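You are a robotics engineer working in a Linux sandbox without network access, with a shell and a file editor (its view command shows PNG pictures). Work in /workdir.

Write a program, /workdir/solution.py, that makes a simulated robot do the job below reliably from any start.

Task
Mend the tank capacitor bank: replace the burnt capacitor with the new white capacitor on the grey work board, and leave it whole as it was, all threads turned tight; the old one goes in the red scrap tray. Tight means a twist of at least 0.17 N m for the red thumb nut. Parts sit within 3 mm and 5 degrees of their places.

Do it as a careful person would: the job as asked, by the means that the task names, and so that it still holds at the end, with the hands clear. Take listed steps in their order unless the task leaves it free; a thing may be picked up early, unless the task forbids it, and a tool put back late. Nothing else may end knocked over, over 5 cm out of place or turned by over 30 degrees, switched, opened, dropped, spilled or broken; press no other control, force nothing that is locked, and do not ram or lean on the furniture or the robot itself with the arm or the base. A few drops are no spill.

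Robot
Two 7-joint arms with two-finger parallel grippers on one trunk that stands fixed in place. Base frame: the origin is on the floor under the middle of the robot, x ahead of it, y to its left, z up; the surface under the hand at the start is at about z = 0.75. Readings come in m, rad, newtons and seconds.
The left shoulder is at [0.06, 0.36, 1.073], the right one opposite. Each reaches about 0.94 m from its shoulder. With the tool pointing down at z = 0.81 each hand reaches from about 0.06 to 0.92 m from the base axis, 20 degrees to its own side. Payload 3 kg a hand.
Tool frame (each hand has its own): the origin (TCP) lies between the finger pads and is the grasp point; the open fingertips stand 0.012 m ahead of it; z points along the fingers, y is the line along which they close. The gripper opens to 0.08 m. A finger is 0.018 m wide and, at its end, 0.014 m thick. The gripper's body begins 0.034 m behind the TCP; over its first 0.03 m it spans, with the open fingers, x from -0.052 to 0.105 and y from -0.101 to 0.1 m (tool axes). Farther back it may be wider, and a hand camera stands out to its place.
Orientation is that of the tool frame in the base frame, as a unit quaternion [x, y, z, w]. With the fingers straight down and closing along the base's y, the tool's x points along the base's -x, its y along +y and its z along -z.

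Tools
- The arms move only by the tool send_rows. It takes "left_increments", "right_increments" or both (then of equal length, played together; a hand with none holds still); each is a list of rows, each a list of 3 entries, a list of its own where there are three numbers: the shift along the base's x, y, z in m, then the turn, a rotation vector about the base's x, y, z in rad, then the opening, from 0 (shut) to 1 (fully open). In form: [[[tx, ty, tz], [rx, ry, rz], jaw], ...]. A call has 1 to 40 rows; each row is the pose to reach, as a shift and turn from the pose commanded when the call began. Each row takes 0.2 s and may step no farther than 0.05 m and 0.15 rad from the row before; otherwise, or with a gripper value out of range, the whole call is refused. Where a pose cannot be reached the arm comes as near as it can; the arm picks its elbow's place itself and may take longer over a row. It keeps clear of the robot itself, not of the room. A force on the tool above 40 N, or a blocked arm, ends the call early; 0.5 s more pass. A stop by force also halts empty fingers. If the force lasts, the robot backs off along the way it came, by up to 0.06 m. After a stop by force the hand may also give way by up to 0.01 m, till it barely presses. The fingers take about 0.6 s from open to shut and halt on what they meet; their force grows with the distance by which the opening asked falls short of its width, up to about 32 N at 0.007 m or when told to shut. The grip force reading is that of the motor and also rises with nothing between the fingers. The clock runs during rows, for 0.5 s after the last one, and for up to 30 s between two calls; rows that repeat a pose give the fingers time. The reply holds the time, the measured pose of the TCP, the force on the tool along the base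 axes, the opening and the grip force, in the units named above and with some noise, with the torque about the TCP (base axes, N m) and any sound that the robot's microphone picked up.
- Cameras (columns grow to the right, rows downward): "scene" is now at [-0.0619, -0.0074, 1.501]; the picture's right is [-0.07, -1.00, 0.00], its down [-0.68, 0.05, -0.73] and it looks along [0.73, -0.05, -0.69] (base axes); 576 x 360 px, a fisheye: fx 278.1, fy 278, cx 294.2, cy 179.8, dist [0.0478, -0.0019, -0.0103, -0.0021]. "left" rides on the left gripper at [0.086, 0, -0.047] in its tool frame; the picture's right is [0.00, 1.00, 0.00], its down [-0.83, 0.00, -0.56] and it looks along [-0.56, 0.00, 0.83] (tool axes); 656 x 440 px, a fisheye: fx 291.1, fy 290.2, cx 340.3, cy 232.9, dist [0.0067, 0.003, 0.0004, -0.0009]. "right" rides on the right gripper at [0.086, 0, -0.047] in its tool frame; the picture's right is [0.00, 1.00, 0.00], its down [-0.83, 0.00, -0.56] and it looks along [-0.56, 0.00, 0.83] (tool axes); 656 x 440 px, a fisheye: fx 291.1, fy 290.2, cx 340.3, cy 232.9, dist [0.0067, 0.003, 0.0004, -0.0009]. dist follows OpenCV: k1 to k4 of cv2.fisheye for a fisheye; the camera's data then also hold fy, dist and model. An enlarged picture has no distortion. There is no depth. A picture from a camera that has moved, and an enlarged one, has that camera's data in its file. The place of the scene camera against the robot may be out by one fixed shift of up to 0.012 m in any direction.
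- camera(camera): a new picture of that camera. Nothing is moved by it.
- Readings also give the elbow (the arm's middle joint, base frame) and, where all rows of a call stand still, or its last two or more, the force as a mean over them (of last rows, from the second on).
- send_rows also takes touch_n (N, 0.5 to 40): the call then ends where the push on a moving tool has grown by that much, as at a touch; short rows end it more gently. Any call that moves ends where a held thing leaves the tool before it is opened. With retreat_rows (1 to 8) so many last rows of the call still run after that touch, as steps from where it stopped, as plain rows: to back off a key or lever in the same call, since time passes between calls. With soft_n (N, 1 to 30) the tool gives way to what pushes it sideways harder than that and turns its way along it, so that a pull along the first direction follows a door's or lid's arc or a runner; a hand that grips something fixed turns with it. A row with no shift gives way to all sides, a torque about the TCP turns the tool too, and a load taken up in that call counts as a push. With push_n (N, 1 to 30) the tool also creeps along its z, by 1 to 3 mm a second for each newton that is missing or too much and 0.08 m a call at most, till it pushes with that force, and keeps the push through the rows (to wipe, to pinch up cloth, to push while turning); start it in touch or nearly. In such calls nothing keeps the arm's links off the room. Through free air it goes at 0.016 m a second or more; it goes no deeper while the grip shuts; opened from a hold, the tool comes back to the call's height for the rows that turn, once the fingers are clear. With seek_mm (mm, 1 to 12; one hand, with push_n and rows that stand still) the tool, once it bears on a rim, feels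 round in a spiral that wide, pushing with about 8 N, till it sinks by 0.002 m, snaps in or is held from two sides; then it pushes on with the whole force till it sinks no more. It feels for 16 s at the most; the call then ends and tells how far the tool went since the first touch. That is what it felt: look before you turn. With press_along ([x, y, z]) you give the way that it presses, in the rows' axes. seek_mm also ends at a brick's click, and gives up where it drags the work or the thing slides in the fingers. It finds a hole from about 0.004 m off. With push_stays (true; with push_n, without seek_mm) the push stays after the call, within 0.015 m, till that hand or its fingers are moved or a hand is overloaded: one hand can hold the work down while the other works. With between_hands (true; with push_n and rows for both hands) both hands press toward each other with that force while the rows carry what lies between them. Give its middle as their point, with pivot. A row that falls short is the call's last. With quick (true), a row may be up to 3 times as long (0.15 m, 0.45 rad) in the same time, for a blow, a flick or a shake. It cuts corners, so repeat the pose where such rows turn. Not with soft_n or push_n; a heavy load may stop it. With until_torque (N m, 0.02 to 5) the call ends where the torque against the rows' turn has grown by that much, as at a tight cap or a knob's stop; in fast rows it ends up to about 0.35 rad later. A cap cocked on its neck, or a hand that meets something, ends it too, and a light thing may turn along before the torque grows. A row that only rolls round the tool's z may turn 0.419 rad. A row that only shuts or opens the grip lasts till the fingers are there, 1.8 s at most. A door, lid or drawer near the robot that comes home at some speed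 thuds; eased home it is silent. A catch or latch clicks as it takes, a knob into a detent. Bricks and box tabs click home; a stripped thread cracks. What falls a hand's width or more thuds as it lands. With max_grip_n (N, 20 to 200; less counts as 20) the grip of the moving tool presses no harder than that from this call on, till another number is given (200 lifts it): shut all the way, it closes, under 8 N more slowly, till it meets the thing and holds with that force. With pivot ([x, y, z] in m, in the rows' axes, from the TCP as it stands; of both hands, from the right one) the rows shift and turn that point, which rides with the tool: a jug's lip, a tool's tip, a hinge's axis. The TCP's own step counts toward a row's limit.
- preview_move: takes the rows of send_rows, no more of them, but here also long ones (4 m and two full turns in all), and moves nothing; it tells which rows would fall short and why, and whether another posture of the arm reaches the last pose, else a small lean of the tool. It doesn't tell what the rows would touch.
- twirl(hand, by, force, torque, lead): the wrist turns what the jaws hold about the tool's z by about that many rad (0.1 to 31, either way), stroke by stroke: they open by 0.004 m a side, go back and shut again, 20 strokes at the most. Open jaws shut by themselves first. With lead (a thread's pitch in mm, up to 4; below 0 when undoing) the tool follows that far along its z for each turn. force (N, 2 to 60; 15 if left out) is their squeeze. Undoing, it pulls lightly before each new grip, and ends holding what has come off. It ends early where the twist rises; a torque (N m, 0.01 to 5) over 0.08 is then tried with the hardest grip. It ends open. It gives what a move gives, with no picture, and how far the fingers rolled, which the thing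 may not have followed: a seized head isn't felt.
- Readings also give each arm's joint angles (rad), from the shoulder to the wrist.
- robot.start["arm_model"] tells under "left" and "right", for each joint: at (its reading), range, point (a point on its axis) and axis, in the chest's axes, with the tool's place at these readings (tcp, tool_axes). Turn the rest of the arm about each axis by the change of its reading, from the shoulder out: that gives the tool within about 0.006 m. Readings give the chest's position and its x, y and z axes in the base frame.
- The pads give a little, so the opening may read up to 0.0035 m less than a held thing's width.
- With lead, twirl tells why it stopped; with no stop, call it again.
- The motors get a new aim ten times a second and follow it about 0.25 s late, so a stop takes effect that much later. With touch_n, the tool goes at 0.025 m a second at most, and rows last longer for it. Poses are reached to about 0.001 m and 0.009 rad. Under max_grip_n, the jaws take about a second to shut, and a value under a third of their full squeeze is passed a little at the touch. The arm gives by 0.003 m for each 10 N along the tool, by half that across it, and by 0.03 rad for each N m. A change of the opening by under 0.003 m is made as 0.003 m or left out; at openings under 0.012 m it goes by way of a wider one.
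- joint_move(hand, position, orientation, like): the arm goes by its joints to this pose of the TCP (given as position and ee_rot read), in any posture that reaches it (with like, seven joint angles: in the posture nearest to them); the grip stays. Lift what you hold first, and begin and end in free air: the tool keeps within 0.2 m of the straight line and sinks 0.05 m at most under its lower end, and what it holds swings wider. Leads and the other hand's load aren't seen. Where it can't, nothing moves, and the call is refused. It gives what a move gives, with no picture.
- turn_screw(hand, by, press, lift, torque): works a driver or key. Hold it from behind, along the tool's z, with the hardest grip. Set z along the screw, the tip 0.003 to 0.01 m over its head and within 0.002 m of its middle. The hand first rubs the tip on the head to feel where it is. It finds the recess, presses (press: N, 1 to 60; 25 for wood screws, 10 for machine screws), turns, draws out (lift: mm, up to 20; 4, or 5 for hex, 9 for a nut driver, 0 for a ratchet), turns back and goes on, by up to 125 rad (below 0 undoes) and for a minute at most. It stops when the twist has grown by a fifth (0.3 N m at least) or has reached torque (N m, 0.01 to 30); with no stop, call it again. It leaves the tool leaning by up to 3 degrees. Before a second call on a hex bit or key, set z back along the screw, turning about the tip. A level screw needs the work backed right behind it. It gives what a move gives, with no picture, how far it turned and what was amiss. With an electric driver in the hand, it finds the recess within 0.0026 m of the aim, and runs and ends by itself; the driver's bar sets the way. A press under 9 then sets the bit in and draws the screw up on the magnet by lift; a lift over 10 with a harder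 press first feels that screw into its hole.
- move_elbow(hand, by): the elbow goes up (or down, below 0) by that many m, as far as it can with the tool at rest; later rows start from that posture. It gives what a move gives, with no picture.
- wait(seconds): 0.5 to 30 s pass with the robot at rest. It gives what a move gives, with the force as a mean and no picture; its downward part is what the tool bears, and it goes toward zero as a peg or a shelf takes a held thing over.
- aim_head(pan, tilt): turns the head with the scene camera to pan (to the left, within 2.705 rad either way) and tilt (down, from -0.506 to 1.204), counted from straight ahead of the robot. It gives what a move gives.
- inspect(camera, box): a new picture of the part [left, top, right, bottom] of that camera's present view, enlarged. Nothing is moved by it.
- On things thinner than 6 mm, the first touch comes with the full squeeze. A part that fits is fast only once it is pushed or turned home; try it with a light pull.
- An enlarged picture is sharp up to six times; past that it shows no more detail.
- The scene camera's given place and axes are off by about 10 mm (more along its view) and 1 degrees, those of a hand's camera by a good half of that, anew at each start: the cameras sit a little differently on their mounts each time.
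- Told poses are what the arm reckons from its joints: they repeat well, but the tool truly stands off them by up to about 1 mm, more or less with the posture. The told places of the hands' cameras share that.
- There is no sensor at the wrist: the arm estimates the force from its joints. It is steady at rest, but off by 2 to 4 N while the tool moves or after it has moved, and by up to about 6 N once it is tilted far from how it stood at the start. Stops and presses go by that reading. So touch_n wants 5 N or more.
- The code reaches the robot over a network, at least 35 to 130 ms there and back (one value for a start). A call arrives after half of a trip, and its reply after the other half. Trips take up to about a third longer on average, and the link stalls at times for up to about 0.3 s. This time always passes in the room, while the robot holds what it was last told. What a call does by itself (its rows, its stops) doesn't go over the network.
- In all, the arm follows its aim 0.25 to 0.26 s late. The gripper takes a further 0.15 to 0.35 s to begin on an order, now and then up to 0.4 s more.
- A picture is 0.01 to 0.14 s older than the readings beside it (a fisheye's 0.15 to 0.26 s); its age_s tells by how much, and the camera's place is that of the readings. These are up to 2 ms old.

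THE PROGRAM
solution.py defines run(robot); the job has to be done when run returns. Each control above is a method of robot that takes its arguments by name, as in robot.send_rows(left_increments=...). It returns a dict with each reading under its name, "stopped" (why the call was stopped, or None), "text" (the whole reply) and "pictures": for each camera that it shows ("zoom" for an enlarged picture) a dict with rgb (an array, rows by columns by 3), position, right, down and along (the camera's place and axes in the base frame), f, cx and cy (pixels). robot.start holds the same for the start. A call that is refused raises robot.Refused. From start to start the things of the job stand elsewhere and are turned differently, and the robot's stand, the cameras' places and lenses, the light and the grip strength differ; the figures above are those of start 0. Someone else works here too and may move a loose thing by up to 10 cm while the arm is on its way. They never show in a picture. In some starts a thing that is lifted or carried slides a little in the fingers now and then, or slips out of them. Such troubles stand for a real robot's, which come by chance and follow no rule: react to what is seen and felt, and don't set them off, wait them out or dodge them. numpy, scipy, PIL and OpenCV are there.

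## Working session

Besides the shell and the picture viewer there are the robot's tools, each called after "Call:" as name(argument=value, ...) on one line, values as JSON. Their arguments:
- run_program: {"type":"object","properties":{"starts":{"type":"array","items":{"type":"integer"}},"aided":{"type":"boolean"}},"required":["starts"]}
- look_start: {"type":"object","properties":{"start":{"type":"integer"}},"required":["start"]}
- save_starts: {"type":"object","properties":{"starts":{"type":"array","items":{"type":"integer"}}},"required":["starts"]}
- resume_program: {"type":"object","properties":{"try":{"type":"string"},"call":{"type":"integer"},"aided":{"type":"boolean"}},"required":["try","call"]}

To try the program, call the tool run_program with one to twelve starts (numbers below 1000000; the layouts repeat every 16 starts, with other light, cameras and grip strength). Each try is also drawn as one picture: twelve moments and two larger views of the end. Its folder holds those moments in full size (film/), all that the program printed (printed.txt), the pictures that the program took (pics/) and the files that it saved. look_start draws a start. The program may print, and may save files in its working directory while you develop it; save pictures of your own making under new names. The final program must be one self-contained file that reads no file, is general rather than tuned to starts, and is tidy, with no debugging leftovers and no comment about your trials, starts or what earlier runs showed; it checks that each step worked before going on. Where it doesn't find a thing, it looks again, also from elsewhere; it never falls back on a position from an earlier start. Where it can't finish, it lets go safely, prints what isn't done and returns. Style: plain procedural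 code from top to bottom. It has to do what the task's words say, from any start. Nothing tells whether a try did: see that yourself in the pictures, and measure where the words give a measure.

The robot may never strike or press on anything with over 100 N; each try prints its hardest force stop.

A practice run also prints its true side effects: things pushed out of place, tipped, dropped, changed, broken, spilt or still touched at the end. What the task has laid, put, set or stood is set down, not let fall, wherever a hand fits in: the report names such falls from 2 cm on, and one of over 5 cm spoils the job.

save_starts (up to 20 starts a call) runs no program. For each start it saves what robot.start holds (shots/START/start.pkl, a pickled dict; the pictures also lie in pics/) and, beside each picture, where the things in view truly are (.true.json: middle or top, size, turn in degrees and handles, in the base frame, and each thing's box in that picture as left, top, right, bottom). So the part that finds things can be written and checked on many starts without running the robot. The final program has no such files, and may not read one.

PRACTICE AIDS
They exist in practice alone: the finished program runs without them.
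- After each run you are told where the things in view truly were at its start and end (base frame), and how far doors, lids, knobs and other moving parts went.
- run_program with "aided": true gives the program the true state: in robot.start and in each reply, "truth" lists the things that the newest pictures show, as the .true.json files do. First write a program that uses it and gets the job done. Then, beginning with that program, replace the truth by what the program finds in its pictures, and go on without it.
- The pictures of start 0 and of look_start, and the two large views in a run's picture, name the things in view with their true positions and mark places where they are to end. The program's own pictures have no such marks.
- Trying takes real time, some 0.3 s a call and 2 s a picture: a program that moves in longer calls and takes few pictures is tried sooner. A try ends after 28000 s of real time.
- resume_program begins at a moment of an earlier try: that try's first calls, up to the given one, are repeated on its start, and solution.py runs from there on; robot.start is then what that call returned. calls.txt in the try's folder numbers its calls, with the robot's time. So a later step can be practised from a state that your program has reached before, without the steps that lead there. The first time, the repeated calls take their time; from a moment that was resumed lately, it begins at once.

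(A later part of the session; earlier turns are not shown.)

```bash
cd /workdir; cat src/e_track.py src/g_run.py
```

```text
# ---------------------------------------------------------------- keeping track

def observe():
    """Takes a picture and brings the load, the bank and the loose things near by up to date."""
    picture = take_picture()
    if world["held"]:
        track_load(picture)
    x, y, z = carry(inv(world["base"]["pose"]), tool()[:3, 3])
    if abs(x) < 0.11 and abs(y) < 0.04 and z < 0.18 and not track_bank(picture):
        refind_bank()
    for thing in others():
        if thing["place"] in ("loose", "parked"):
            thing["seen"] = norm(thing["pose"][:3, 3] - picture["eye"]) < 0.3 and track(thing, picture)
    return picture


def track_load(picture):
    """Measures how far the held part has slid in the fingers."""
    held = world["held"]
    freedom = STRIP_IN_FINGERS if held["shape"]["form"] == "strip" else ROUND_IN_FINGERS
    best, best_score = held["pose"], SEEN
    for slide in (0, 0.003, 0.006):
        guess = tool() @ pose(UP * slide) @ held["grip"]
        found, share = fit([dict(held, pose=guess)], [picture], freedom, reach=0.0025, about=tool())
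        score = (share or 0) - 10 * distance(found, held["pose"])
        if score > best_score:
            best, best_score = found, score
    held["pose"], held["grip"] = best, inv(tool()) @ best


def track_bank(picture):
    """Follows the bank's base; false if it should show in the picture and does not."""
    found, share = fit([world["base"]], [picture], (0.003, 0.003, 0, 0, 0, 0.03), reach=0.005)
    if is_seen(share):
        set_bank(found)
    return share is None or is_seen(share)


def refind_bank():
    last = world["base"]["pose"]
    go_over(last[:3, 3], 0.25)
    picture = take_picture()
    best, best_share = None, SEEN
    for x, y in sorted(product(np.arange(-3, 4) * 0.035, repeat=2), key=norm):
        for spin in (0, 0.3, -0.3):
            set_bank(nudged(last, (x, y, 0), UP * spin))
            found, share = fit([world["base"]] + seated(), [picture], ON_SURFACE, reach=0.025)
            if (share or 0) > best_share:
                best, best_share = found, share
        if best_share > 0.7:
            break
    set_bank(last if best is None else best)
    if best is None:
        raise Unfinished("the bank cannot be found")


def track(thing, picture):
    """Follows a loose thing, also if it has been moved, and tells whether it was seen."""
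    found, share = fit([thing], [picture], ON_SURFACE)
    if share is not None and share < SURE:
        elsewhere, better = search(thing, [picture], within=0.13)
        if better > max(SURE, share + 0.2):
            found, share = elsewhere, better
    if is_seen(share):
        thing["pose"] = found
    return is_seen(share)


def height_on_stud(thing, picture):
    """How high above the board a seated part really sits; None if it is not seen there."""
    best, best_share = None, SEEN
    for rise in (0, 0.003, -0.003, 0.006, -0.006, 0.01):
        found, share = fit([dict(thing, pose=nudged(thing["pose"], UP * rise))], [picture], ALONG_STUD,
                           reach=0.0025)
        if (share or 0) > best_share + 0.03:
            best, best_share = found[2, 3] - world["base"]["pose"][2, 3], share
    return best


def is_sure_of(thing):
    """Whether a thing's pose has just been borne out, by the last picture or by a close look."""
    return thing.pop("examined", False) or thing["seen"] or is_seat(thing["place"])


def find(thing):
    """Looks for a thing from one viewpoint after another, and makes sure of it from close by."""
    last = thing["pose"]
    thing["pose"], thing["place"] = None, "loose"
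    views = [(carry(world["board"]["pose"], (x, y, 0)), 0.22, aside)
             for y, aside in ((0.05, 0), (-0.02, -2.5)) for x in (-0.05, -0.23, 0.13)]
    if last is not None:
        views = [(last[:3, 3], 0.17, aside) for aside in (0, -2.0)] + views
    for spot, height, aside in views:
        go_over(spot, height, aside)
        picture = observe()
        guess, share = search(dict(thing, pose=last), [picture], leans=(np.pi / 2, 0.8))
        if is_seat(thing["seat"]) and is_seen(share_on_seat(thing, [picture])):
            if examine(thing, seat_pose(thing["seat"])):
                return
        if is_seen(share) and examine(thing, guess):
            return
    raise Unfinished(f"the {thing['name']} cannot be found")


def share_on_seat(thing, pictures):
    if any(other["place"] == thing["seat"] for other in seated()):
        return None
    return fit([dict(thing, pose=seat_pose(thing["seat"]))], pictures, (0.001, 0.001, 0.001, 0, 0, 0))[1]


def examine(thing, guess):
    """Settles a thing's pose from two close views, and tells whether it is really there."""
    pictures = []
    for aside in (0, -np.pi / 2):
        go_over(guess[:3, 3], 0.13, aside)
        pictures.append(observe())
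    trial = dict(thing, pose=guess)
    resting, resting_share = search(trial, pictures, 0.06, (np.pi / 2,))
    askew, askew_share = max(search(trial, pictures, 0.06, (np.pi / 2, 0.8), ANYHOW),
                             fit([trial], pictures, ANYHOW, reach=0.009), key=lambda found: found[1] or 0)
    options = [(resting_share, resting, "loose"), ((askew_share or 0) - 0.1, askew, "loose")]
    if is_seat(thing["seat"]):
        options.append(((share_on_seat(thing, pictures) or 0) + 0.1, seat_pose(thing["seat"]), thing["seat"]))
    share, found, place = max(options, key=lambda option: option[0])
    if is_seen(share):
        thing.update(pose=found, place=place, examined=True)
    return is_seen(share)


# ---------------------------------------------------------------- the job

def bank_in(pictures):
    """A rough pose of the bank, from the long yellow patch of its guard; None if there is none."""
    for picture in pictures:
        for middle, length, yaw in patches(picture, dict(name="", shape=GUARD), GUARD_SEAT + 0.007):
            if 0.14 < length < 0.26:
                rough = pose(np.r_[middle[:2], world["table"] + BOARD_THICKNESS], UP * yaw)
                return rough if rough[:2, 1] @ middle[:2] < 0 else nudged(rough, turn=UP * np.pi)
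    return None


def overview():
    """Finds the bank from afar, then from above, and gives the picture from above."""
    pictures = [prepared(picture) for picture in world["robot"].start["pictures"].values()]
    for y in (0.3, 0.05, -0.15, 0.15):
        world["board"]["pose"] = bank_in(pictures)
        if world["board"]["pose"] is not None:
            go_over(carry(world["board"]["pose"], (-0.06, 0.03, 0)), 0.25)
            picture = take_picture()
            rough = world["board"]["pose"] = bank_in([picture])
            if rough is not None:
                set_bank(rough)
                return picture
        travel(hand_pose((0.6, y, 1.1), 0))
        pictures = [take_picture()]
    raise Unfinished("the bank cannot be found")


def balance_colours(picture):
    """Scales the colours so that the work board comes out a middle grey."""
    points = carry(world["board"]["pose"], list(product(np.linspace(-0.25, 0.25, 40), (0.06, 0.07, 0.08), [0])))
    points = points[unhidden(picture, points, others())]
    world["gain"] = world["gain"] * 0.55 / np.median(sample(picture, picture["image"], points[None])[0], 0)


def survey_bank(guard, nuts):
    """Measures the bank, and how the camera sits on the hand, from several sides."""
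    picture = overview()
    balance_colours(picture)
    pictures = [prepared(picture, picture["hand"])]
    for x, aside in ((0.07, 0), (-0.084, 0), (-0.084, np.pi / 2), (0, -np.pi / 2), (None, None)):
        found, share = fit([world["base"], guard, *nuts], pictures, (0.02, 0.02, 0, 0, 0, 0.1),
                           reach=0.016, camera_play=CAMERA_PLAY)
        set_bank(found)
        if x is not None:
            go_over(carry(found, (x, 0, 0)), 0.15, aside)
            pictures.append(take_picture())
    if not is_seen(share):
        raise Unfinished("the bank does not look as expected")
    return pictures


def gauge_height(nut):
    """Touches the top of a nut, and moves the whole model to the height that this shows."""
    world["opening"] = NUT["width"] / 2
    top = nut["pose"][2, 3] + NUT["top"] + FINGERTIP
    travel(hand_pose(np.r_[nut["pose"][:2, 3], top + 0.03], working_heading()))
    error = sink(top, 0.03)
    rise_clear()
    if abs(error) > 0.025:
        raise Unfinished("the bank does not stand where it seemed to")
    world["table"] += error
    world["mount"][2] -= error
    for thing in others():
        thing["pose"] = nudged(thing["pose"], UP * error)


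def darkest(capacitors, pictures):
    """The capacitor whose side looks darkest."""
    levels = []
    for capacitor in capacitors:
        angles, heights = np.meshgrid(np.linspace(0.6, 2.5, 12), np.linspace(0.012, 0.036, 8))
        side = np.c_[0.013 * np.cos(angles.ravel()), 0.013 * np.sin(angles.ravel()), heights.ravel()]
        points = carry(capacitor["pose"], side)
        levels.append(np.median(np.concatenate([
            sample(picture, picture["image"], points[None])[0, unhidden(picture, points, others())].min(1)
            for picture in pictures])))
    if not min(levels) < 0.6 * sorted(levels)[1]:
        raise Unfinished("no capacitor looks burnt")
    return capacitors[np.argmin(levels)]


def spot(thing, pictures):
    """Finds a loose thing in the pictures at hand, or else by looking round."""
    found, share = max((search(thing, [picture]) for picture in pictures), key=lambda result: result[1])
    if share > SURE:
        thing["pose"] = found
    else:
        find(thing)


def mend(to_do):
    world["board"] = add_thing("work board", BOARD, "fixed")
    world["base"] = add_thing("bank", BASE, "fixed")
    capacitors = [add_thing(f"capacitor {k + 1}", CAPACITOR, (x, CAPACITOR_SEAT)) for k, x in enumerate(CUPS)]
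    bar = add_thing("bus bar", BAR, (0, BAR_SEAT))
    sleeves = [add_thing(f"sleeve {k + 1}", SLEEVE, (x, SLEEVE_SEAT)) for k, x in enumerate(STUDS)]
    guard = add_thing("guard", GUARD, (0, GUARD_SEAT))
    nuts = [add_thing(f"nut {k + 1}", NUT, (x, NUT_SEAT)) for k, x in enumerate(STUDS)]
    world["tray"] = add_thing("scrap tray", TRAY)
    new = add_thing("new capacitor", CAPACITOR)

    rest_right_arm()
    pictures = survey_bank(guard, nuts)
    gauge_height(nuts[0])
    for picture in pictures:
        correct_camera(picture)
    board, share = fit([world["board"]], pictures[:3], (0.03, 0.03, 0, 0, 0, 0.1), reach=0.04)
    if not is_seen(share):
        raise Unfinished("the work board cannot be found")
    world["board"]["pose"] = board
    burnt = darkest(capacitors, pictures)
    burnt.update(name="burnt capacitor", shape=BURNT)
    spot(world["tray"], pictures)
    spot(new, pictures)
    new["seat"] = burnt["seat"]
    for nut in nuts:
        nut["seat"] = (nut["seat"][0], NUT_START)

    stack = [*nuts, guard, *sleeves, bar]
    for part in stack:
        transfer(part, "parked")
    to_do.pop(0)
    transfer(burnt, "tray")
    to_do.pop(0)
    transfer(new, new["seat"])
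    to_do.pop(0)
    for part in reversed(stack):
        transfer(part, part["seat"])
    to_do.pop(0)
    # Both nuts are run down before either is tightened, lest the first one lever the stack.
    for nut in nuts:
        run_down(nut)
    for nut in nuts[::-1] * 2:
        tighten(nut)
    to_do.pop(0)


def withdraw():
    """Sets down whatever is still held, and takes the hand clear of the work."""
    held = world["held"]
    try:
        if held and not (put(held, "parked") or put(held, "aside")):
            sink(world["table"])
    except (Unfinished, Astray) as trouble:
        print(f"The {held['name']} may not be where it was meant to rest: {trouble}.")
    world["held"] = None
    set_fingers(min(world["reading"]["left_opening"] + FINGER_ROOM, FULL_OPENING))
    feel_along(max(tool()[2, 3], world["table"] + 0.15), force=20)
    follow(path(tool(), at_height(tool(), max(tool()[2, 3], world["table"] + 0.25)), 0.035))


def run(robot):
    world.clear()
    world.update(robot=robot, reading=robot.start, things=[], held=None, opening=0.04,
                 table=TABLE_HEIGHT, mount=np.zeros(6), gain=np.full(3, 1 / 255))
    to_do = ["taking the bank apart", "putting the burnt capacitor in the tray",
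             "fitting the new capacitor", "putting the bank together", "tightening the nuts"]
    try:
        mend(to_do)
        print("The bank is mended.")
    except (Unfinished, Astray, robot.Refused) as trouble:
        print(f"Stopped: {trouble}. Not done: {', '.join(to_do)}.")
    withdraw()
```

```bash
cd /workdir; cat src/f_handle.py; cat build.py dev/ed.py dev/many.sh dev/tracer.py
```

```text
# ---------------------------------------------------------------- handling

def aim(plan, thing, target, gap):
    """Hovers over the planned pose until a fresh look no longer changes the plan."""
    goal = plan(thing, target)
    for _ in range(4):
        if goal is None:
            break
        travel(above(goal, gap, world["table"] + 0.08 * (not world["held"])))
        world["picture"] = observe()
        previous, goal = goal, plan(thing, target)
        if goal is not None and distance(goal, previous) < 0.004 and norm(turn_between(goal, previous)) < 0.1:
            break
    return goal


def sink(height, overshoot=0.0):
    """Lowers the tool to a touch, or this far past the height; tells how far above that it ends."""
    if feel_along(height - overshoot) and tool()[2, 3] > height + 0.003:
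        feel_along(height - overshoot, force=9)
    return tool()[2, 3] - height


def rise_clear():
    travel(above(tool(), 0.03))


def surround(thing, grasp):
    """Lowers the open fingers round the thing."""
    if grasp is None or not is_sure_of(thing):
        raise Astray("it is not where it was")
    travel(above(grasp, 0.03))
    if sink(grasp[2, 3]) > 0.003:
        raise Astray("the fingers met something on their way to it")


def check_grip(thing):
    if abs(world["reading"]["left_opening"] - thing["shape"]["width"] + 0.001) > 0.003:
        raise Astray("the fingers did not close on it")


def lift(thing):
    """Takes up the gripped thing and draws it clear of all that it sits on."""
    thing["place"], world["held"] = "held", thing
    clear = above(tool(), 0.005)[2, 3]
    if feel_along(clear, force=15) and feel_along(clear, force=20):
        raise Astray("it is stuck")


def pick(thing, target):
    world["opening"] = thing["shape"]["width"] + FINGER_ROOM
    grasp = aim(plan_grasp, thing, target, 0.05)
    surround(thing, grasp)
    set_fingers(0)
    check_grip(thing)
    # The pads centre the thing and square it up; in the other directions it stays where it was.
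    missed = inv(tool()) @ grasp
    thing["grip"] = (pose(missed[:3, 3] * (1, 0, 1), turn_between(pose(), missed) * (0, 1, 0))
                     @ inv(grasp) @ thing["pose"])
    lift(thing)


def let_go(thing):
    world["held"] = None
    set_fingers(thing["shape"]["width"] + FINGER_ROOM)
    rise_clear()


def put(thing, target):
    """Sets the held thing down at the target; false, and still holding it, if it does not go there."""
    for offset in SEAT_OFFSETS if is_seat(target) else [(0, 0)] * 3:
        release = aim(plan_release, thing, target, 0.014)
        if release is None:
            return False
        if target == "tray" and not is_sure_of(world["tray"]):
            find(world["tray"])
            continue
        release = release @ pose((*offset, 0))
        travel(above(release, 0.004))
        gap = sink(release[2, 3], OVERSHOOT)
        if 0.001 - OVERSHOOT < gap < (0.003 if is_seat(target) else 0.005):
            let_go(thing)
            check_placed(thing, target)
            return True
        feel_along(above(release, 0.005)[2, 3], force=20)
    return False


def check_placed(thing, target):
    """Makes sure by a picture that the thing has stayed where it was let go."""
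    if is_seat(target):
        thing["place"], thing["pose"] = target, seat_pose(target)
        height = height_on_stud(thing, observe())
        if height is not None and abs(height - target[1]) < 0.003:
            return
    else:
        if target == "parked":
            thing["pose"] = nudged(thing["pose"], turn=np.cross(thing["pose"][:3, 2], UP))
        thing["place"] = "parked"
        observe()
        if thing["seen"]:
            thing["place"] = "tray" if target == "tray" else "parked"
            return
    find(thing)
    if not is_at(thing, target):
        raise Astray("it did not stay where it was put")


def is_at(thing, target):
    if target == "tray":
        return np.abs(carry(inv(world["tray"]["pose"]), thing["pose"][:3, 3])).max() < 0.045
    return thing["place"] == target or not is_seat(target)


def take(thing, target):
    """Takes the thing up, and tells where it can go: the target, or else a place on the way."""
    if thing["shape"] is NUT and is_seat(thing["place"]):
        unscrew(thing)
        return target
    for step in (target, "parked", "aside"):
        if plan_grasp(thing, step) is not None:
            pick(thing, step)
            return step
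    raise Unfinished(f"the fingers cannot get round the {thing['name']}")


def transfer(thing, target):
    """Moves a part to a seat on the bank, to the tray, or to a free spot ("parked")."""
    for _ in range(7):
        try:
            step = take(thing, target)
            if put(thing, step):
                if step == target:
                    return
            elif not (put(thing, "parked") or put(thing, "aside")):
                raise Unfinished(f"there is no place to put the {thing['name']} down")
        except Astray as trouble:
            print(f"Looking for the {thing['name']} again: {trouble}.")
            let_go(thing)
            world["robot"].wait(seconds=1.5)
            find(thing)
    raise Unfinished(f"the {thing['name']} does not go where it belongs")


# ---------------------------------------------------------------- the nuts

def stroke(nut, way):
    """Grips the nut and turns it by a sweep of the wrist: 1 undoes it, -1 presses it on."""
    roll(0, min(way, 0) * NUT_PRESS, way * WRIST_SWEEP)
    check_grip(nut)
    x, height = nut["place"]
    nut["place"] = (x, float(np.clip(height + way * STROKE_LEAD, NUT_SEAT, NUT_START)))
    nut["pose"] = seat_pose(nut["place"])


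def swing_back(nut, way):
    """Opens the fingers and turns them back for the next stroke, level with the nut."""
    roll(NUT["width"] + FINGER_ROOM, plan_turn(nut, -way)[2, 3] - tool()[2, 3], -way * WRIST_SWEEP)


def unscrew(nut):
    """Turns the nut until it follows a light pull, and lifts it off."""
    world["opening"] = NUT["width"] + FINGER_ROOM
    surround(nut, aim(plan_turn, nut, -1, 0.04))
    for _ in range(14):
        stroke(nut, 1)
        if nut["place"][1] > NUT_START - 0.0003:
            nut["grip"], start = inv(tool()) @ nudged(nut["pose"], centring(nut)), tool()
            send([row(UP * 0.004)] * 3)
            if tool()[2, 3] - start[2, 3] > 0.0025:
                lift(nut)
                return
            send([row(UP * -0.004)])
        swing_back(nut, 1)
    rise_clear()
    raise Unfinished(f"the {nut['name']} does not come off")


def centring(nut):
    return (tool() - nut["pose"])[:3, 3] * (1, 1, 0)


def run_down(nut):
    """Turns the nut down its stud until it is about to bear on the guard."""
    for _ in range(4):
        world["opening"] = NUT["width"] + FINGER_ROOM
        grasp = aim(plan_turn, nut, 1, 0.04)
        height = height_on_stud(nut, world["picture"])
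        if height is not None:
            nut["place"] = (nut["place"][0], float(np.clip(height, NUT_SEAT, NUT_START)))
            nut["pose"] = seat_pose(nut["place"])
        strokes = int((nut["place"][1] - NUT_SEAT - 0.0005) / STROKE_LEAD)
        if strokes <= 0:
            return
        surround(nut, at_height(grasp, plan_turn(nut, 1)[2, 3]))
        for _ in range(strokes):
            stroke(nut, -1)
            swing_back(nut, -1)
        rise_clear()
    raise Unfinished(f"the {nut['name']} does not run down its thread")


def tighten(nut):
    """Turns the nut until it no longer gives under the twist asked for."""
    world["opening"] = NUT["width"] + FINGER_ROOM
    surround(nut, aim(plan_turn, nut, 1, 0.04))
    for _ in range(6):
        stroke(nut, -1)
        roll(NUT["width"] + FINGER_ROOM, plan_turn(nut, 1)[2, 3] - tool()[2, 3], WRIST_SWEEP / 2)
        reply = world["reading"] = world["robot"].twirl(
            hand="left", by=1.5, force=60, torque=NUT_TORQUE, lead=THREAD_PITCH * 1000)
        rolled = re.search(r"fingers rolled: (\S+)", reply["text"])
        if "stopped:" in reply["text"] and rolled and abs(float(rolled[1])) < 0.3:
            rise_clear()
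            return
        roll(NUT["width"] + FINGER_ROOM, 0, hand_angles(plan_turn(nut, 1))[0] - hand_angles(tool())[0])
    rise_clear()
    raise Unfinished(f"the {nut['name']} does not get tight")


import sys,glob
src=''.join(open(f).read().rstrip('\n')+'\n\n\n' for f in sorted(glob.glob('/workdir/src/[a-z]_*.py'))).rstrip('\n')+'\n'
open('/workdir/pure.py','w').write(src)
if len(sys.argv)>1:
    tail=''.join('\n\n'+open(f).read() for f in sys.argv[1:] if f!='pure')
    open('/workdir/solution.py','w').write(src+tail)
print(len(src.split('\n')),'lines')
def sub(f,a,b):
    f='/workdir/src/'+{x[0]:x for x in __import__('os').listdir('/workdir/src')}[f]
    s=open(f).read(); assert s.count(a)==1,(f,s.count(a),a); open(f,'w').write(s.replace(a,b))
def func(f,name,new):
    import re
    f='/workdir/src/'+{x[0]:x for x in __import__('os').listdir('/workdir/src')}[f]
    s=open(f).read(); m=re.search(r'^def %s\(.*?(?=^def |^# ---|^@|\Z)'%name,s,re.S|re.M); assert m,name
    open(f,'w').write(s[:m.start()]+(new.strip('\n')+'\n\n\n' if new.strip() else '')+s[m.end():])
#!/bin/bash
# usage: many.sh tag < lines of mock args
export OMP_NUM_THREADS=1 OPENBLAS_NUM_THREADS=1 TR=${TR:-1}; mkdir -p /tmp/m/$1; cp /workdir/pure.py /tmp/m/$1/sol.py; export SOL=/tmp/m/$1/sol.py
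xargs -P2 -I{} bash -c "python3 /workdir/dev/mock.py {} > '/tmp/m/$1/{}.txt' 2>&1"
import numpy as np
from numpy.linalg import inv
TRUE=np.eye(4); c=np.sqrt(.5); TRUE[:3,:3]=[[c,-c,0],[c,c,0],[0,0,1]]; TRUE[:3,3]=(0.7636,0.0567,0.756)
def fmt(v):
    if isinstance(v,np.ndarray) and v.shape==(4,4):
        L=inv(TRUE)@v; return '<%.1f %.1f %.1f y%.1f l%.1f>'%(*(L[:3,3]*1e3),np.degrees(np.arctan2(L[1,0],L[0,0])),np.degrees(np.arccos(min(1,abs(L[2,2])))))
    if isinstance(v,dict): return v.get('name','pic')
    if isinstance(v,(float,np.floating)): return '%.4g'%v
    if isinstance(v,(tuple,list)): return '('+','.join(fmt(x) for x in v[:4])+')'
    if isinstance(v,np.ndarray): return str(v.round(3)) if v.size<7 else 'array'
    return getattr(v,'__name__',str(v))
def attach(S,level=1):
    W=S.world; st=dict(share=None)
    def out(*a): print('%6.1f'%W['reading']['t'],*a,flush=True)
    def wrap(name,before=False,extra=None,when=None):
        if not hasattr(S,name): return
        f=getattr(S,name)
        def g(*a,**k):
            if before: out('>',name,*[fmt(x) for x in a])
            r=f(*a,**k)
            if not before and (when is None or when(r,a)): out('  ',name,*[fmt(x) for x in a if not (isinstance(x,dict) and 'rgb' in x)],'=',fmt(r),extra(*a) if extra else '')
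            return r
        g.__name__=name; setattr(S,name,g)
    f=S.fit
    def fit(*a,**k):
        r=f(*a,**k); st['share']=r[1]; st['fit']=r[0]; return r
    S.fit=fit
    for n in ('transfer','find','refind_bank','run_down','tighten','withdraw'): wrap(n,True)
    wrap('survey_bank',extra=lambda *a:'%s mount %s share %s gain %s'%(fmt(W['base']['pose']),(W['mount']*1e3).round(1),fmt(st['share']),(W['gain']*255).round(2)))
    wrap('gauge_height',extra=lambda *a:'table %.4f'%W['table']); wrap('bank_in'); wrap('darkest')
    wrap('spot',extra=lambda t,p:fmt(t['pose'])+' board '+fmt(W['board']['pose']))
    wrap('examine',extra=lambda t,g:fmt(t['pose'])+' '+fmt(t['place'])); wrap('search',when=lambda r,a:r[0] is not None)
    wrap('height_on_stud')
    wrap('sink',when=lambda r,a:len(a)>1 or r>0.002,extra=lambda *a:'F%s'%W['reading']['left_wrist_force'])
    wrap('track_bank',extra=lambda p:fmt(st['fit'])+' '+fmt(st['share']),when=lambda r,a:level>1 or (st['share'] or 0)<0.75)
    wrap('track',extra=lambda t,p:fmt(t['pose'])+' '+fmt(st['share']),when=lambda r,a:level>2 or (st['share'] is not None and st['share']<0.6))
    if level>1:
        wrap('track_load',extra=lambda p:'grip %s'%(W['held']['grip'][:3,3]*1e3).round(1)); wrap('aim')
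        wrap('lift',extra=lambda t:'grip %s'%(t['grip'][:3,3]*1e3).round(1))
```

```bash
cd /workdir; cat dev/mock.py; ls runs | tail -20; cat "/tmp/m/a/1 1 slide.txt" | tail -20; grep -n -B6 -A4 CRASH "/tmp/m/a/10 10 slide.txt"
```

```text
"""python3 dev/mock.py LAYOUT SEED [faults]   faults: slide, drop=N:mode, move=name"""
import pickle,json,sys,os,time,importlib.util,numpy as np,cv2
from numpy.linalg import inv,norm
from scipy.spatial.transform import Rotation as Rot
sp=importlib.util.spec_from_file_location('M','/workdir/pure.py'); M=importlib.util.module_from_spec(sp); sp.loader.exec_module(M)
pose,carry,nudged,UP=M.pose,M.carry,M.nudged,M.UP
RED,BLUE,WHITE,YEL,BROWN,GREY,DARK,COP,MET=(200,45,40),(50,75,160),(205,200,185),(230,200,40),(135,80,55),(140,140,140),(35,28,24),(220,140,80),(170,165,160)
def dense(solids,step=0.0015):
    out=[]
    for s in solids:
        lo,hi=s['corners'].min(0),s['corners'].max(0)
        g=np.stack(np.meshgrid(*[np.linspace(a,b,int((b-a)/step)+2) for a,b in zip(lo,hi)]),-1).reshape(-1,3)
        d=(g@s['normals'].T-s['offsets']).max(1); out+=[g[(d<1e-6)&(d>-step)],s['corners']]
    return np.vstack(out)
def mk(name,kind,T,cols,extra=()):
    sol=list(zip(kind['filled'],cols+[cols[-1]]*30))+list(extra)
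    return dict(name=name,kind=kind,T=T,sol=sol,pts=dense(kind['filled']) if 'width' in kind else None,seat=None,home=T.copy())
NOM=pose(); NOM[:3,:3]=np.array([[0,1,0],[-0.8269,0,-0.5624],[-0.5624,0,0.8269]]).T; NOM[:3,:3]=Rot.from_matrix(NOM[:3,:3]).as_matrix(); NOM[:3,3]=[0.086,0,-0.047]
class Robot:
    class Refused(Exception): pass
    def __init__(s,n,seed,faults):
        s.rng=r=np.random.default_rng(seed); s.faults=faults; s.start=pickle.load(open(f'/workdir/shots/{n}/start.pkl','rb'))
        tr=[t for c in ('left','scene','right') for t in json.load(open(f'/workdir/shots/{n}/pics/000_{c}.true.json'))['things']]
        cap=[t for t in tr if t['name']=='white capacitor' and t['centre'][2]<0.79][0]; tray=[t for t in tr if t['name']=='red scrap tray'][0]
        B=pose((0.7636,0.0567,0.756),(0,0,np.pi/4)); s.base=mk('base',M.BASE,B.copy(),[BROWN,(30,29,28),MET,MET,DARK])
        s.things=[mk('board',M.BOARD,B,[GREY,(180,140,80),(180,140,80),(170,165,150)]),s.base]
        def seat(name,kind,x,z,cols,extra=()):
            t=mk(name,kind,B@pose((x,0,z)),cols,extra); t['seat']=(x,z); t['x']=x; s.things.append(t); return t
        bot=[(M.disc(0.0261,-0.0001,0.002),BLUE)]
        for k,x in enumerate(M.CUPS):
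            if k==1: seat('burnt',M.BURNT,x,M.CAPACITOR_SEAT,[DARK])
            else: seat('cap%d'%k,M.CAPACITOR,x,M.CAPACITOR_SEAT,[BLUE,WHITE,MET],bot)
        seat('bar',M.BAR,0,M.BAR_SEAT,[RED,COP]); seat('guard',M.GUARD,0,M.GUARD_SEAT,[YEL,DARK])
        for k,x in enumerate(M.STUDS):
            seat('sleeve%d'%k,M.SLEEVE,x,M.SLEEVE_SEAT,[BLUE]); seat('nut%d'%k,M.NUT,x,M.NUT_SEAT,[RED])['gap']=-0.0002
        s.things.append(mk('new',M.CAPACITOR,pose(np.r_[cap['centre'][:2],0.756]),[BLUE,WHITE,MET],bot))
        s.things.append(mk('tray',M.TRAY,pose(np.r_[tray['top'][:2],0.756],(0,0,np.radians(tray['yaw']))),[(170,35,30),RED]))
        s.C=pose(s.start['left_position'],Rot.from_quat(s.start['left_ee_rot']).as_rotvec()); s.o=0.08; s.held=None; s.t=0; s.picks=0; s.npic=0
        s.r={k:v for k,v in s.start.items() if k!='pictures'}; s.err=np.zeros(3); s.off=r.normal(0,0.0003,3); s.cpu=time.process_time(); s.own=0
        s.mount=pose(r.normal(0,[0.004,0.004,0.008]),r.normal(0,0.006,3)); s.cast=r.uniform(0.85,1.1,3)*r.uniform(0.6,1.1)
        p=s.pic=s.start['pictures']['left']; v,u=np.mgrid[:440,:656]; x,y=(u-p['cx'])/p['f'],(v-p['cy'])/p['fy']; rd=np.hypot(x,y)+1e-9; th=rd.copy()
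        for _ in range(6): th=rd/np.polyval([*p['dist'][::-1],1],th**2)
        s.rays=np.dstack([x/rd*np.sin(th),y/rd*np.sin(th),np.cos(th)]).astype(np.float32); s.heading=None
    def log(s,*a): print('   [mock %.0f]'%s.t,*a,flush=True)
    def true(s): return nudged(s.C,s.err+s.off)
    def enter(s): s.own+=time.process_time()-s.cpu; s.t+=time.process_time()-s.cpu+0.1
    def reply(s,stopped=None,text=''):
        T=nudged(s.C,s.err); s.r.update(left_position=T[:3,3].round(4).tolist(),left_ee_rot=Rot.from_matrix(T[:3,:3]).as_quat().round(3).tolist(),left_opening=round(s.o,4),t=round(s.t,1),stopped=stopped,text=text)
        s.cpu=time.process_time(); return dict(s.r)
    def named(s,n): return [t for t in s.things if t['name']==n][0]
    def inside(s,P,skip=()):
        hits=[]
        if (P[:,2]<0.75-0.0002).any(): hits.append('table')
        lo,hi=P.min(0),P.max(0)
        for t in s.things:
            if t['name'] in skip: continue
            c=carry(t['T'],t['kind']['bulk'][:]) if 'box' not in t or t['box'][0] is not t['T'] else None
            if c is not None: t['box']=(t['T'],c.min(0),c.max(0))
            a,b=t['box'][1:]
            if (lo>b).any() or (hi<a).any(): continue
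            Q=P[((P>a)&(P<b)).all(1)]
            if not len(Q): continue
            d=carry(inv(t['T']),Q)@t['kind']['normals'].T-t['kind']['offsets']
            if (np.maximum.reduceat(d,t['kind']['firsts'],axis=1)<-0.0003).any(): hits.append(t['name'])
        return hits
    def seat_of(s,t,T):
        L=inv(s.base['T'])@T; k=t['kind']
        if M.lean_of(L)>0.06: return None
        xs,z={id(M.NUT):(M.STUDS,M.NUT_START),id(M.SLEEVE):(M.STUDS,M.SLEEVE_SEAT),id(M.BAR):((0,),M.BAR_SEAT),id(M.GUARD):((0,),M.GUARD_SEAT)}.get(id(k),(M.CUPS,M.CAPACITOR_SEAT))
        for x in xs:
            e=np.hypot(L[0,3]-x,abs(L[1,3])+(0.084*abs(np.sin(M.yaw_of(L))) if k['form']=='strip' else 0))
            if e<(0.004 if t.get('on') else 0.0014): return x,z,L[2,3]-z
    def blocked(s,T):
        h=s.held; skip=[h['name']] if h else []
        hits=s.inside(carry(T,M.hand_points(s.o+0.002*bool(h))),skip)
        if h and 'gap' not in h:
            H=T@h['grip']; st=s.seat_of(h,H)
            if st:
                h['on']=(inv(s.base['T'])@H)[2,3]<(0.099 if st[1]>0.05 else 0.02)
                if st[2]<-0.0012: hits.append('seat')
            else: h['on']=False; hits+=s.inside(carry(H,h['pts'][::3]),skip)
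        return hits
    def land(s,t,T):
        lean=M.lean_of(T); ax=M.unit(np.cross(T[:3,2],UP)); T=nudged(T,turn=ax*(lean if lean<0.5 else lean-np.pi/2)); st=s.seat_of(t,T)
        if st and not any(o['seat']==st[:2] for o in s.things if o is not t):
            t['seat']=st[:2]; t['T']=s.base['T']@pose((st[0],0,st[1]),UP*(M.yaw_of(T)-M.yaw_of(s.base['T']))*(t['kind']['form']!='strip'))
            if t['kind'] is M.NUT: t['gap']=0.006
            return st[2]
        M.world['table']=0.75; H=M.relief([dict(pose=o['T'],shape=o['kind']) for o in s.things if o is not t]); c=M.clearance(carry(T,t['pts']),H); t['T']=nudged(T,-UP*c); return c
    def jaw(s,o):
        T=s.true()
        if s.held:
            if o>s.o+0.002:
                h=s.held; s.held=None
                if 'gap' not in h:
                    f=s.land(h,h['T']); s.log('release',h['name'],'seat' if h['seat'] else np.round((inv(s.base['T'])@h['T'])[:3,3]*1e3),'fall %.1f'%(f*1e3),'lean %.2f'%M.lean_of(h['T']))
                s.o=o
            return
        if o<s.o:
            for t in s.things:
                if t['pts'] is None: continue
                P=carry(inv(T)@t['T'],t['pts']); P=P[(abs(P[:,0])<0.009)&(P[:,2]>-0.01)&(P[:,2]<0.012)&(abs(P[:,1])<s.o/2+0.001)]
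                if len(P) and np.ptp(P[:,1])>o:
                    s.o=np.ptp(P[:,1])-0.0007; s.held=t; t['grip']=pose((0,-(P[:,1].max()+P[:,1].min())/2,0))@inv(T)@t['T']; t['on']=bool(t['seat']); t['z0']=T[2,3]
                    if 'gap' not in t: t['seat']=None; s.picked(t)
                    return
        s.o=o
    def picked(s,t):
        s.picks+=1; t['z0']=s.true()[2,3]; t['fault']=s.faults.get('drop%d'%s.picks) or ('slide' if 'slide' in s.faults and s.rng.random()<0.4 else None)
        a=M.hand_angles(s.C); s.log('pick',s.picks,t['name'],'grip',(t['grip'][:3,3]*1e3).round(1),'heading %.0f tilt %.2f'%(np.degrees(a[0]),a[1]))
    def step(s,C,touch):
        h=s.held; T=nudged(C,s.err+s.off); turn=M.turn_between(s.C,C)[2]
        if h and 'gap' in h:
            h['gap']=float(np.clip(h['gap']+turn/2/np.pi*0.001,-0.0003,0.006)); h['T']=s.base['T']@pose((h['seat'][0],0,M.NUT_SEAT+max(h['gap'],0)))
            if T[2,3]-h['z0']>0.0025:
                if h['gap']<0.006: s.err=s.err*(1,1,0)+UP*(h['z0']+0.001-C[2,3]-s.off[2]); s.C=C; return None
                del h['gap']; h['seat']=None; h['grip']=inv(M.at_height(T,h['z0']))@h['T']; s.picked(h)
            else: s.err[2]=np.clip(s.err[2],-0.0005,0.0005)
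        hits=s.blocked(T)
        if hits and not (C[2,3]>s.C[2,3]+1e-5 and s.blocked(s.true())):
            if not touch: s.log('CRASH',hits,C[:3,3].round(3))
            elif hits!=['seat']: s.log('touch',hits)
            return 'touch'
        s.C=C
        if h and 'gap' not in h:
            h['T']=T@h['grip']
            if h.get('fault') and T[2,3]-h['z0']>0.03:
                f=h.pop('fault')
                if f=='slide': h['grip']=pose(UP*s.rng.uniform(0.002,0.004))@h['grip']; s.log('slide'); return None
                s.held=None; s.o=0.0; h['on']=False
                for _ in range(500):
                    D=h['T'] if f=='back' else nudged(h['T'],np.r_[s.rng.normal(0,0.06,2),0.1],UP*s.rng.normal(0,0.4 if h['kind']['form']=='strip' else 3))
                    if f=='lie': D=nudged(D,turn=D[:3,0]*np.pi/2)
                    s.land(h,D); P=carry(h['T'],h['pts']); L=carry(inv(s.base['T']),P)
                    if f=='back' or (P[:,2].min()<0.757 and L[:,1].min()>-0.11 and L[:,1].max()<0.19): break
                s.log('DROP',h['name'],f,np.round((inv(s.base['T'])@h['T'])[:3,3]*1e3),'yaw %.0f'%np.degrees(M.yaw_of(h['T']))); return 'the held thing left the tool'
        m=s.faults.get('move')
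        if m and s.picks>=int(s.faults.get('after',0)) and not s.held and M.distance(T,s.named(m)['T'])<0.13:
            t=s.named(m); del s.faults['move']; group=[t]+([o for o in s.things if o['seat']] if m=='base' else [])
            for _ in range(500):
                a=s.rng.uniform(0,7); D=nudged(t['T'],np.r_[np.cos(a),np.sin(a),0]*s.rng.uniform(0.04,0.1),UP*s.rng.normal(0,0.2)); P=carry(D,t['kind']['bulk'])
                M.world['table']=0.75; H=M.relief([dict(pose=o['T'],shape=o['kind']) for o in s.things if not any(o is g for g in group)])
                if np.ptp(M.floor_under(P,cv2.dilate(H,np.ones((15,15),np.uint8))))<0.001 and abs(M.clearance(P,H))<0.001 and (m!='base' or norm(D[:2,3]-(0.06,0.36))<0.75): break
            X=D@inv(t['T'])
            for o in group: o['T']=X@o['T']
            s.log('MOVED',m,np.round((inv(s.things[0]['T'])@t['T'])[:3,3]*1e3))
    def send_rows(s,left_increments=None,right_increments=None,touch_n=None):
        s.enter(); rows=left_increments or right_increments; json.dumps(rows); a=np.zeros(3); b=np.zeros(3)
        if not 0<len(rows)<=40: raise s.Refused('rows %d'%len(rows))
        for d,r,j in rows:
            w=(Rot.from_rotvec(r)*Rot.from_rotvec(b).inv()).as_rotvec(); pure=norm(d-a)<1e-9 and norm(w[:2])<1e-6
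            if norm(d-a)>0.05 or norm(w)>(0.419 if pure else 0.15) or not 0<=j<=1: raise s.Refused('step %s %s %s'%(d-a,w,j))
            a,b=np.array(d),np.array(r)
        s.t+=0.5
        if right_increments: s.t+=0.2*len(rows); return s.reply()
        C0=s.C.copy()
        for d,r,j in rows:
            G=nudged(C0,d,r); A=s.C.copy(); w=M.turn_between(A,G); o=s.o; s.jaw(j*0.08); s.t+=0.2 if abs(o-s.o)<0.003 or M.distance(A,G)>0 else 1.0
            n=int(max(M.distance(A,G)/(0.0005 if touch_n else 0.008),norm(w)/0.1))+1
            to=G[:3,3]-0.207*G[:3,2]-M.LEFT_SHOULDER; al=to@G[:3,2]
            if np.hypot(al,norm(to-al*G[:3,2])-0.088)>0.7195 or abs(M.hand_angles(G)[0]-M.middle_heading(G))>2.85: s.log('OUT OF REACH',G[:3,3].round(3),M.hand_angles(G).round(2)); return s.reply()
            for k in range(1,n+1):
                stop=s.step(nudged(A,(G-A)[:3,3]*k/n,w*k/n),touch_n)
                if stop: s.t+=0.5; return s.reply(stop)
        if not touch_n and M.distance(C0,s.C)>0.01: s.err=s.rng.normal(0,0.0003,3)
        return s.reply()
    def wait(s,seconds): s.enter(); s.t+=seconds; return s.reply()
    def preview_move(s,left_increments): s.enter(); assert len(left_increments)<=40; s.cpu=time.process_time(); return dict(text='every row is in reach')
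    def twirl(s,hand,by,force,torque,lead):
        s.enter(); s.jaw(0); h=s.held; g=h['gap']; h['gap']=max(g-by/6.28*0.001,-0.0003); s.jaw(0.037); s.t+=5; a=(g-h['gap'])*6280; s.log('twirl',h['name'],round(a,2))
        return s.reply(None,'fingers rolled: %.2f\n'%(a+0.1)+('stopped: the twist' if a<by-0.01 else ''))
    def camera(s,camera):
        s.enter(); T=s.true(); Cm=T@s.mount@NOM; told=nudged(s.C,s.err)@NOM; eye=Cm[:3,3]; R=s.rays@Cm[:3,:3].T.astype(np.float32)
        z=np.where(R[...,2]<-1e-3,(0.75-eye[2])/np.minimum(R[...,2],-1e-3),9).astype(np.float32); L=carry(inv(s.things[0]['T']),eye+R*z[...,None])
        im=np.where(((L[...,1]<0.2)&(L[...,0]>-0.38)&(z<9))[...,None],np.float32((150,100,62))*(1+0.08*np.sin(L[...,1:2]*700)),np.float32((170,160,135))).astype(np.float32)
        cam=dict(s.pic,eye=eye,axes=Cm[:3,:3])
        for F,sol in [(t['T'],t['sol']) for t in s.things]+[(T,[(x,(45,42,38)) for x in M.fingers(round(s.o*1000))['filled']])]:
            e=carry(inv(F),eye)
            for x,col in sol:
                px=M.project(cam,carry(F,np.vstack([x['points'],x['corners']]))); u0,v0=np.clip(px.min(0)-3,0,700).astype(int); u1,v1=np.clip(px.max(0)+4,0,700).astype(int)
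                if u1<=u0 or v1<=v0 or u0>=656 or v0>=440: continue
                N=(x['normals']@F[:3,:3].T).astype(np.float32); sl=R[v0:v1,u0:u1]@N.T+np.float32(1e-9); cr=(x['offsets']-x['normals']@e).astype(np.float32)/sl
                en=np.where(sl<0,cr,0); k=en.argmax(-1); en=en.max(-1); hit=(en<np.where(sl>0,cr,9).min(-1))&(en<z[v0:v1,u0:u1])&(en>0)
                z[v0:v1,u0:u1][hit]=en[hit]; im[v0:v1,u0:u1][hit]=np.float32(col)*(0.75+0.25*N[k[hit]]@np.float32((-0.3,0.2,0.93)))[:,None]
        im=np.clip(cv2.GaussianBlur(im,(0,0),0.8)*s.cast+s.rng.normal(0,2,im.shape),0,255).astype(np.uint8); s.npic+=1; s.last=im
        p=dict(s.pic,rgb=im,position=told[:3,3],right=told[:3,0],down=told[:3,1],along=told[:3,2]); s.cpu=time.process_time()
        return dict(pictures={'left':p},text='',stopped=None)
    def verdict(s):
        bad=[t['name'] for t in s.things if t['name'] not in ('board','base','tray','burnt') and not t['seat']]+[t['name']+' loose' for t in s.things if t.get('gap',-1)>-0.0002]
        if abs(carry(inv(s.named('tray')['T']),s.named('burnt')['T'][:3,3])).max()>0.045: bad.append('burnt')
        print('VERDICT','ok' if not bad else bad,'t %.0f own cpu %.0f pictures %d'%(s.t,s.own,s.npic))
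if __name__=='__main__':
    os.makedirs('/tmp/mock',exist_ok=True); os.chdir('/tmp/mock')
    R=Robot(int(sys.argv[1]),int(sys.argv[2]),dict((a.split('=')+[1])[:2] for a in sys.argv[3:]))
    sp=importlib.util.spec_from_file_location('S',os.environ.get('SOL','/workdir/pure.py')); S=importlib.util.module_from_spec(sp); sp.loader.exec_module(S)
    if os.environ.get('TR'): import importlib.machinery as im; im.SourceFileLoader('tr','/workdir/dev/tracer.py').load_module().attach(S,int(os.environ['TR'])); print('true mount',((R.mount@NOM-NOM)[:3,3]*1e3).round(1),(Rot.from_matrix(R.mount[:3,:3]).as_rotvec()*1e3).round(1),'off',R.off*1e3)
    try: S.run(R)
    finally: R.verdict(); cv2.imwrite('/tmp/mock/last.png',R.last[...,::-1])
007_start8
007_start9
008_start0
008_start1
008_start2
008_start3
008_start4
008_start5
008_start6
008_start7
009_start0
009_start3
009_start5
009_start6
010_start13
010_start2
010_start6
010_start7
010_start9
011_start2
   [mock 303] release bar [  0. 121.  -6.] fall 0.2 lean 0.00
 305.3 > transfer burnt capacitor tray
   [mock 313] pick 7 burnt grip [ 0.1  0.  41.9] heading -105 tilt 0.00
   [mock 316] slide
   [mock 322] touch ['tray']
 322.3    sink 0.8047 0.008 = 0.0009789 F[0.1, 0.1, 0.0]
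   [mock 323] release burnt [-255.   35.    4.] fall 0.1 lean 0.00
 325.1 > transfer new capacitor (-0.018,0.014)
   [mock 340] pick 8 new grip [-10.9  -0.   48. ] heading -225 tilt -0.30
   [mock 346] OUT OF REACH [0.796 0.028 0.85 ] [-2.02 -0.3   0.  ]
   [mock 347] OUT OF REACH [0.796 0.028 0.85 ] [-2.02 -0.3   0.  ]
   [mock 347] OUT OF REACH [0.796 0.028 0.85 ] [-2.02 -0.3   0.  ]
   [mock 350] OUT OF REACH [0.796 0.028 0.851] [-2.02 -0.3   0.  ]
   [mock 351] OUT OF REACH [0.796 0.028 0.851] [-2.02 -0.3   0.  ]
Stopped: the hand cannot get to where it is needed. Not done: fitting the new capacitor, putting the bank together, tightening the nuts.
 350.7 > withdraw
   [mock 357] touch ['board']
 357.9    sink 0.8066 0.008 = -0.001737 F[0.1, 0.1, 0.0]
   [mock 359] release new [-112.   77.   -0.] fall -0.1 lean 0.00
VERDICT ['bar', 'guard', 'sleeve0', 'nut0', 'sleeve1', 'nut1', 'new'] t 367 own cpu 9 pictures 34
74-   [mock 404] release sleeve0 seat fall -0.9 lean 0.00
75- 406.7    height_on_stud sleeve 1 = 0.06301 
76- 406.7 > transfer guard (0,0.081)
77-   [mock 414] pick 12 guard grip [ 0.4 -0.  16.5] heading -45 tilt -0.00
78- 422.1    sink 0.8539 0.008 = -0.00111 F[0.0, 0.0, 0.0]
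79-   [mock 423] release guard seat fall -0.9 lean 0.00
80:   [mock 424] CRASH ['guard'] [0.765 0.056 0.853]
81- 425.4    height_on_stud guard = 0.08102 
82- 425.4 > transfer nut 2 (0.084,0.0908)
83-   [mock 435] pick 13 nut1 grip [ 1.3 -0.  13.3] heading -120 tilt -0.00
84- 444.6    sink 0.8599 0.008 = -0.0005193 F[0.0, 0.0, 0.0]
```

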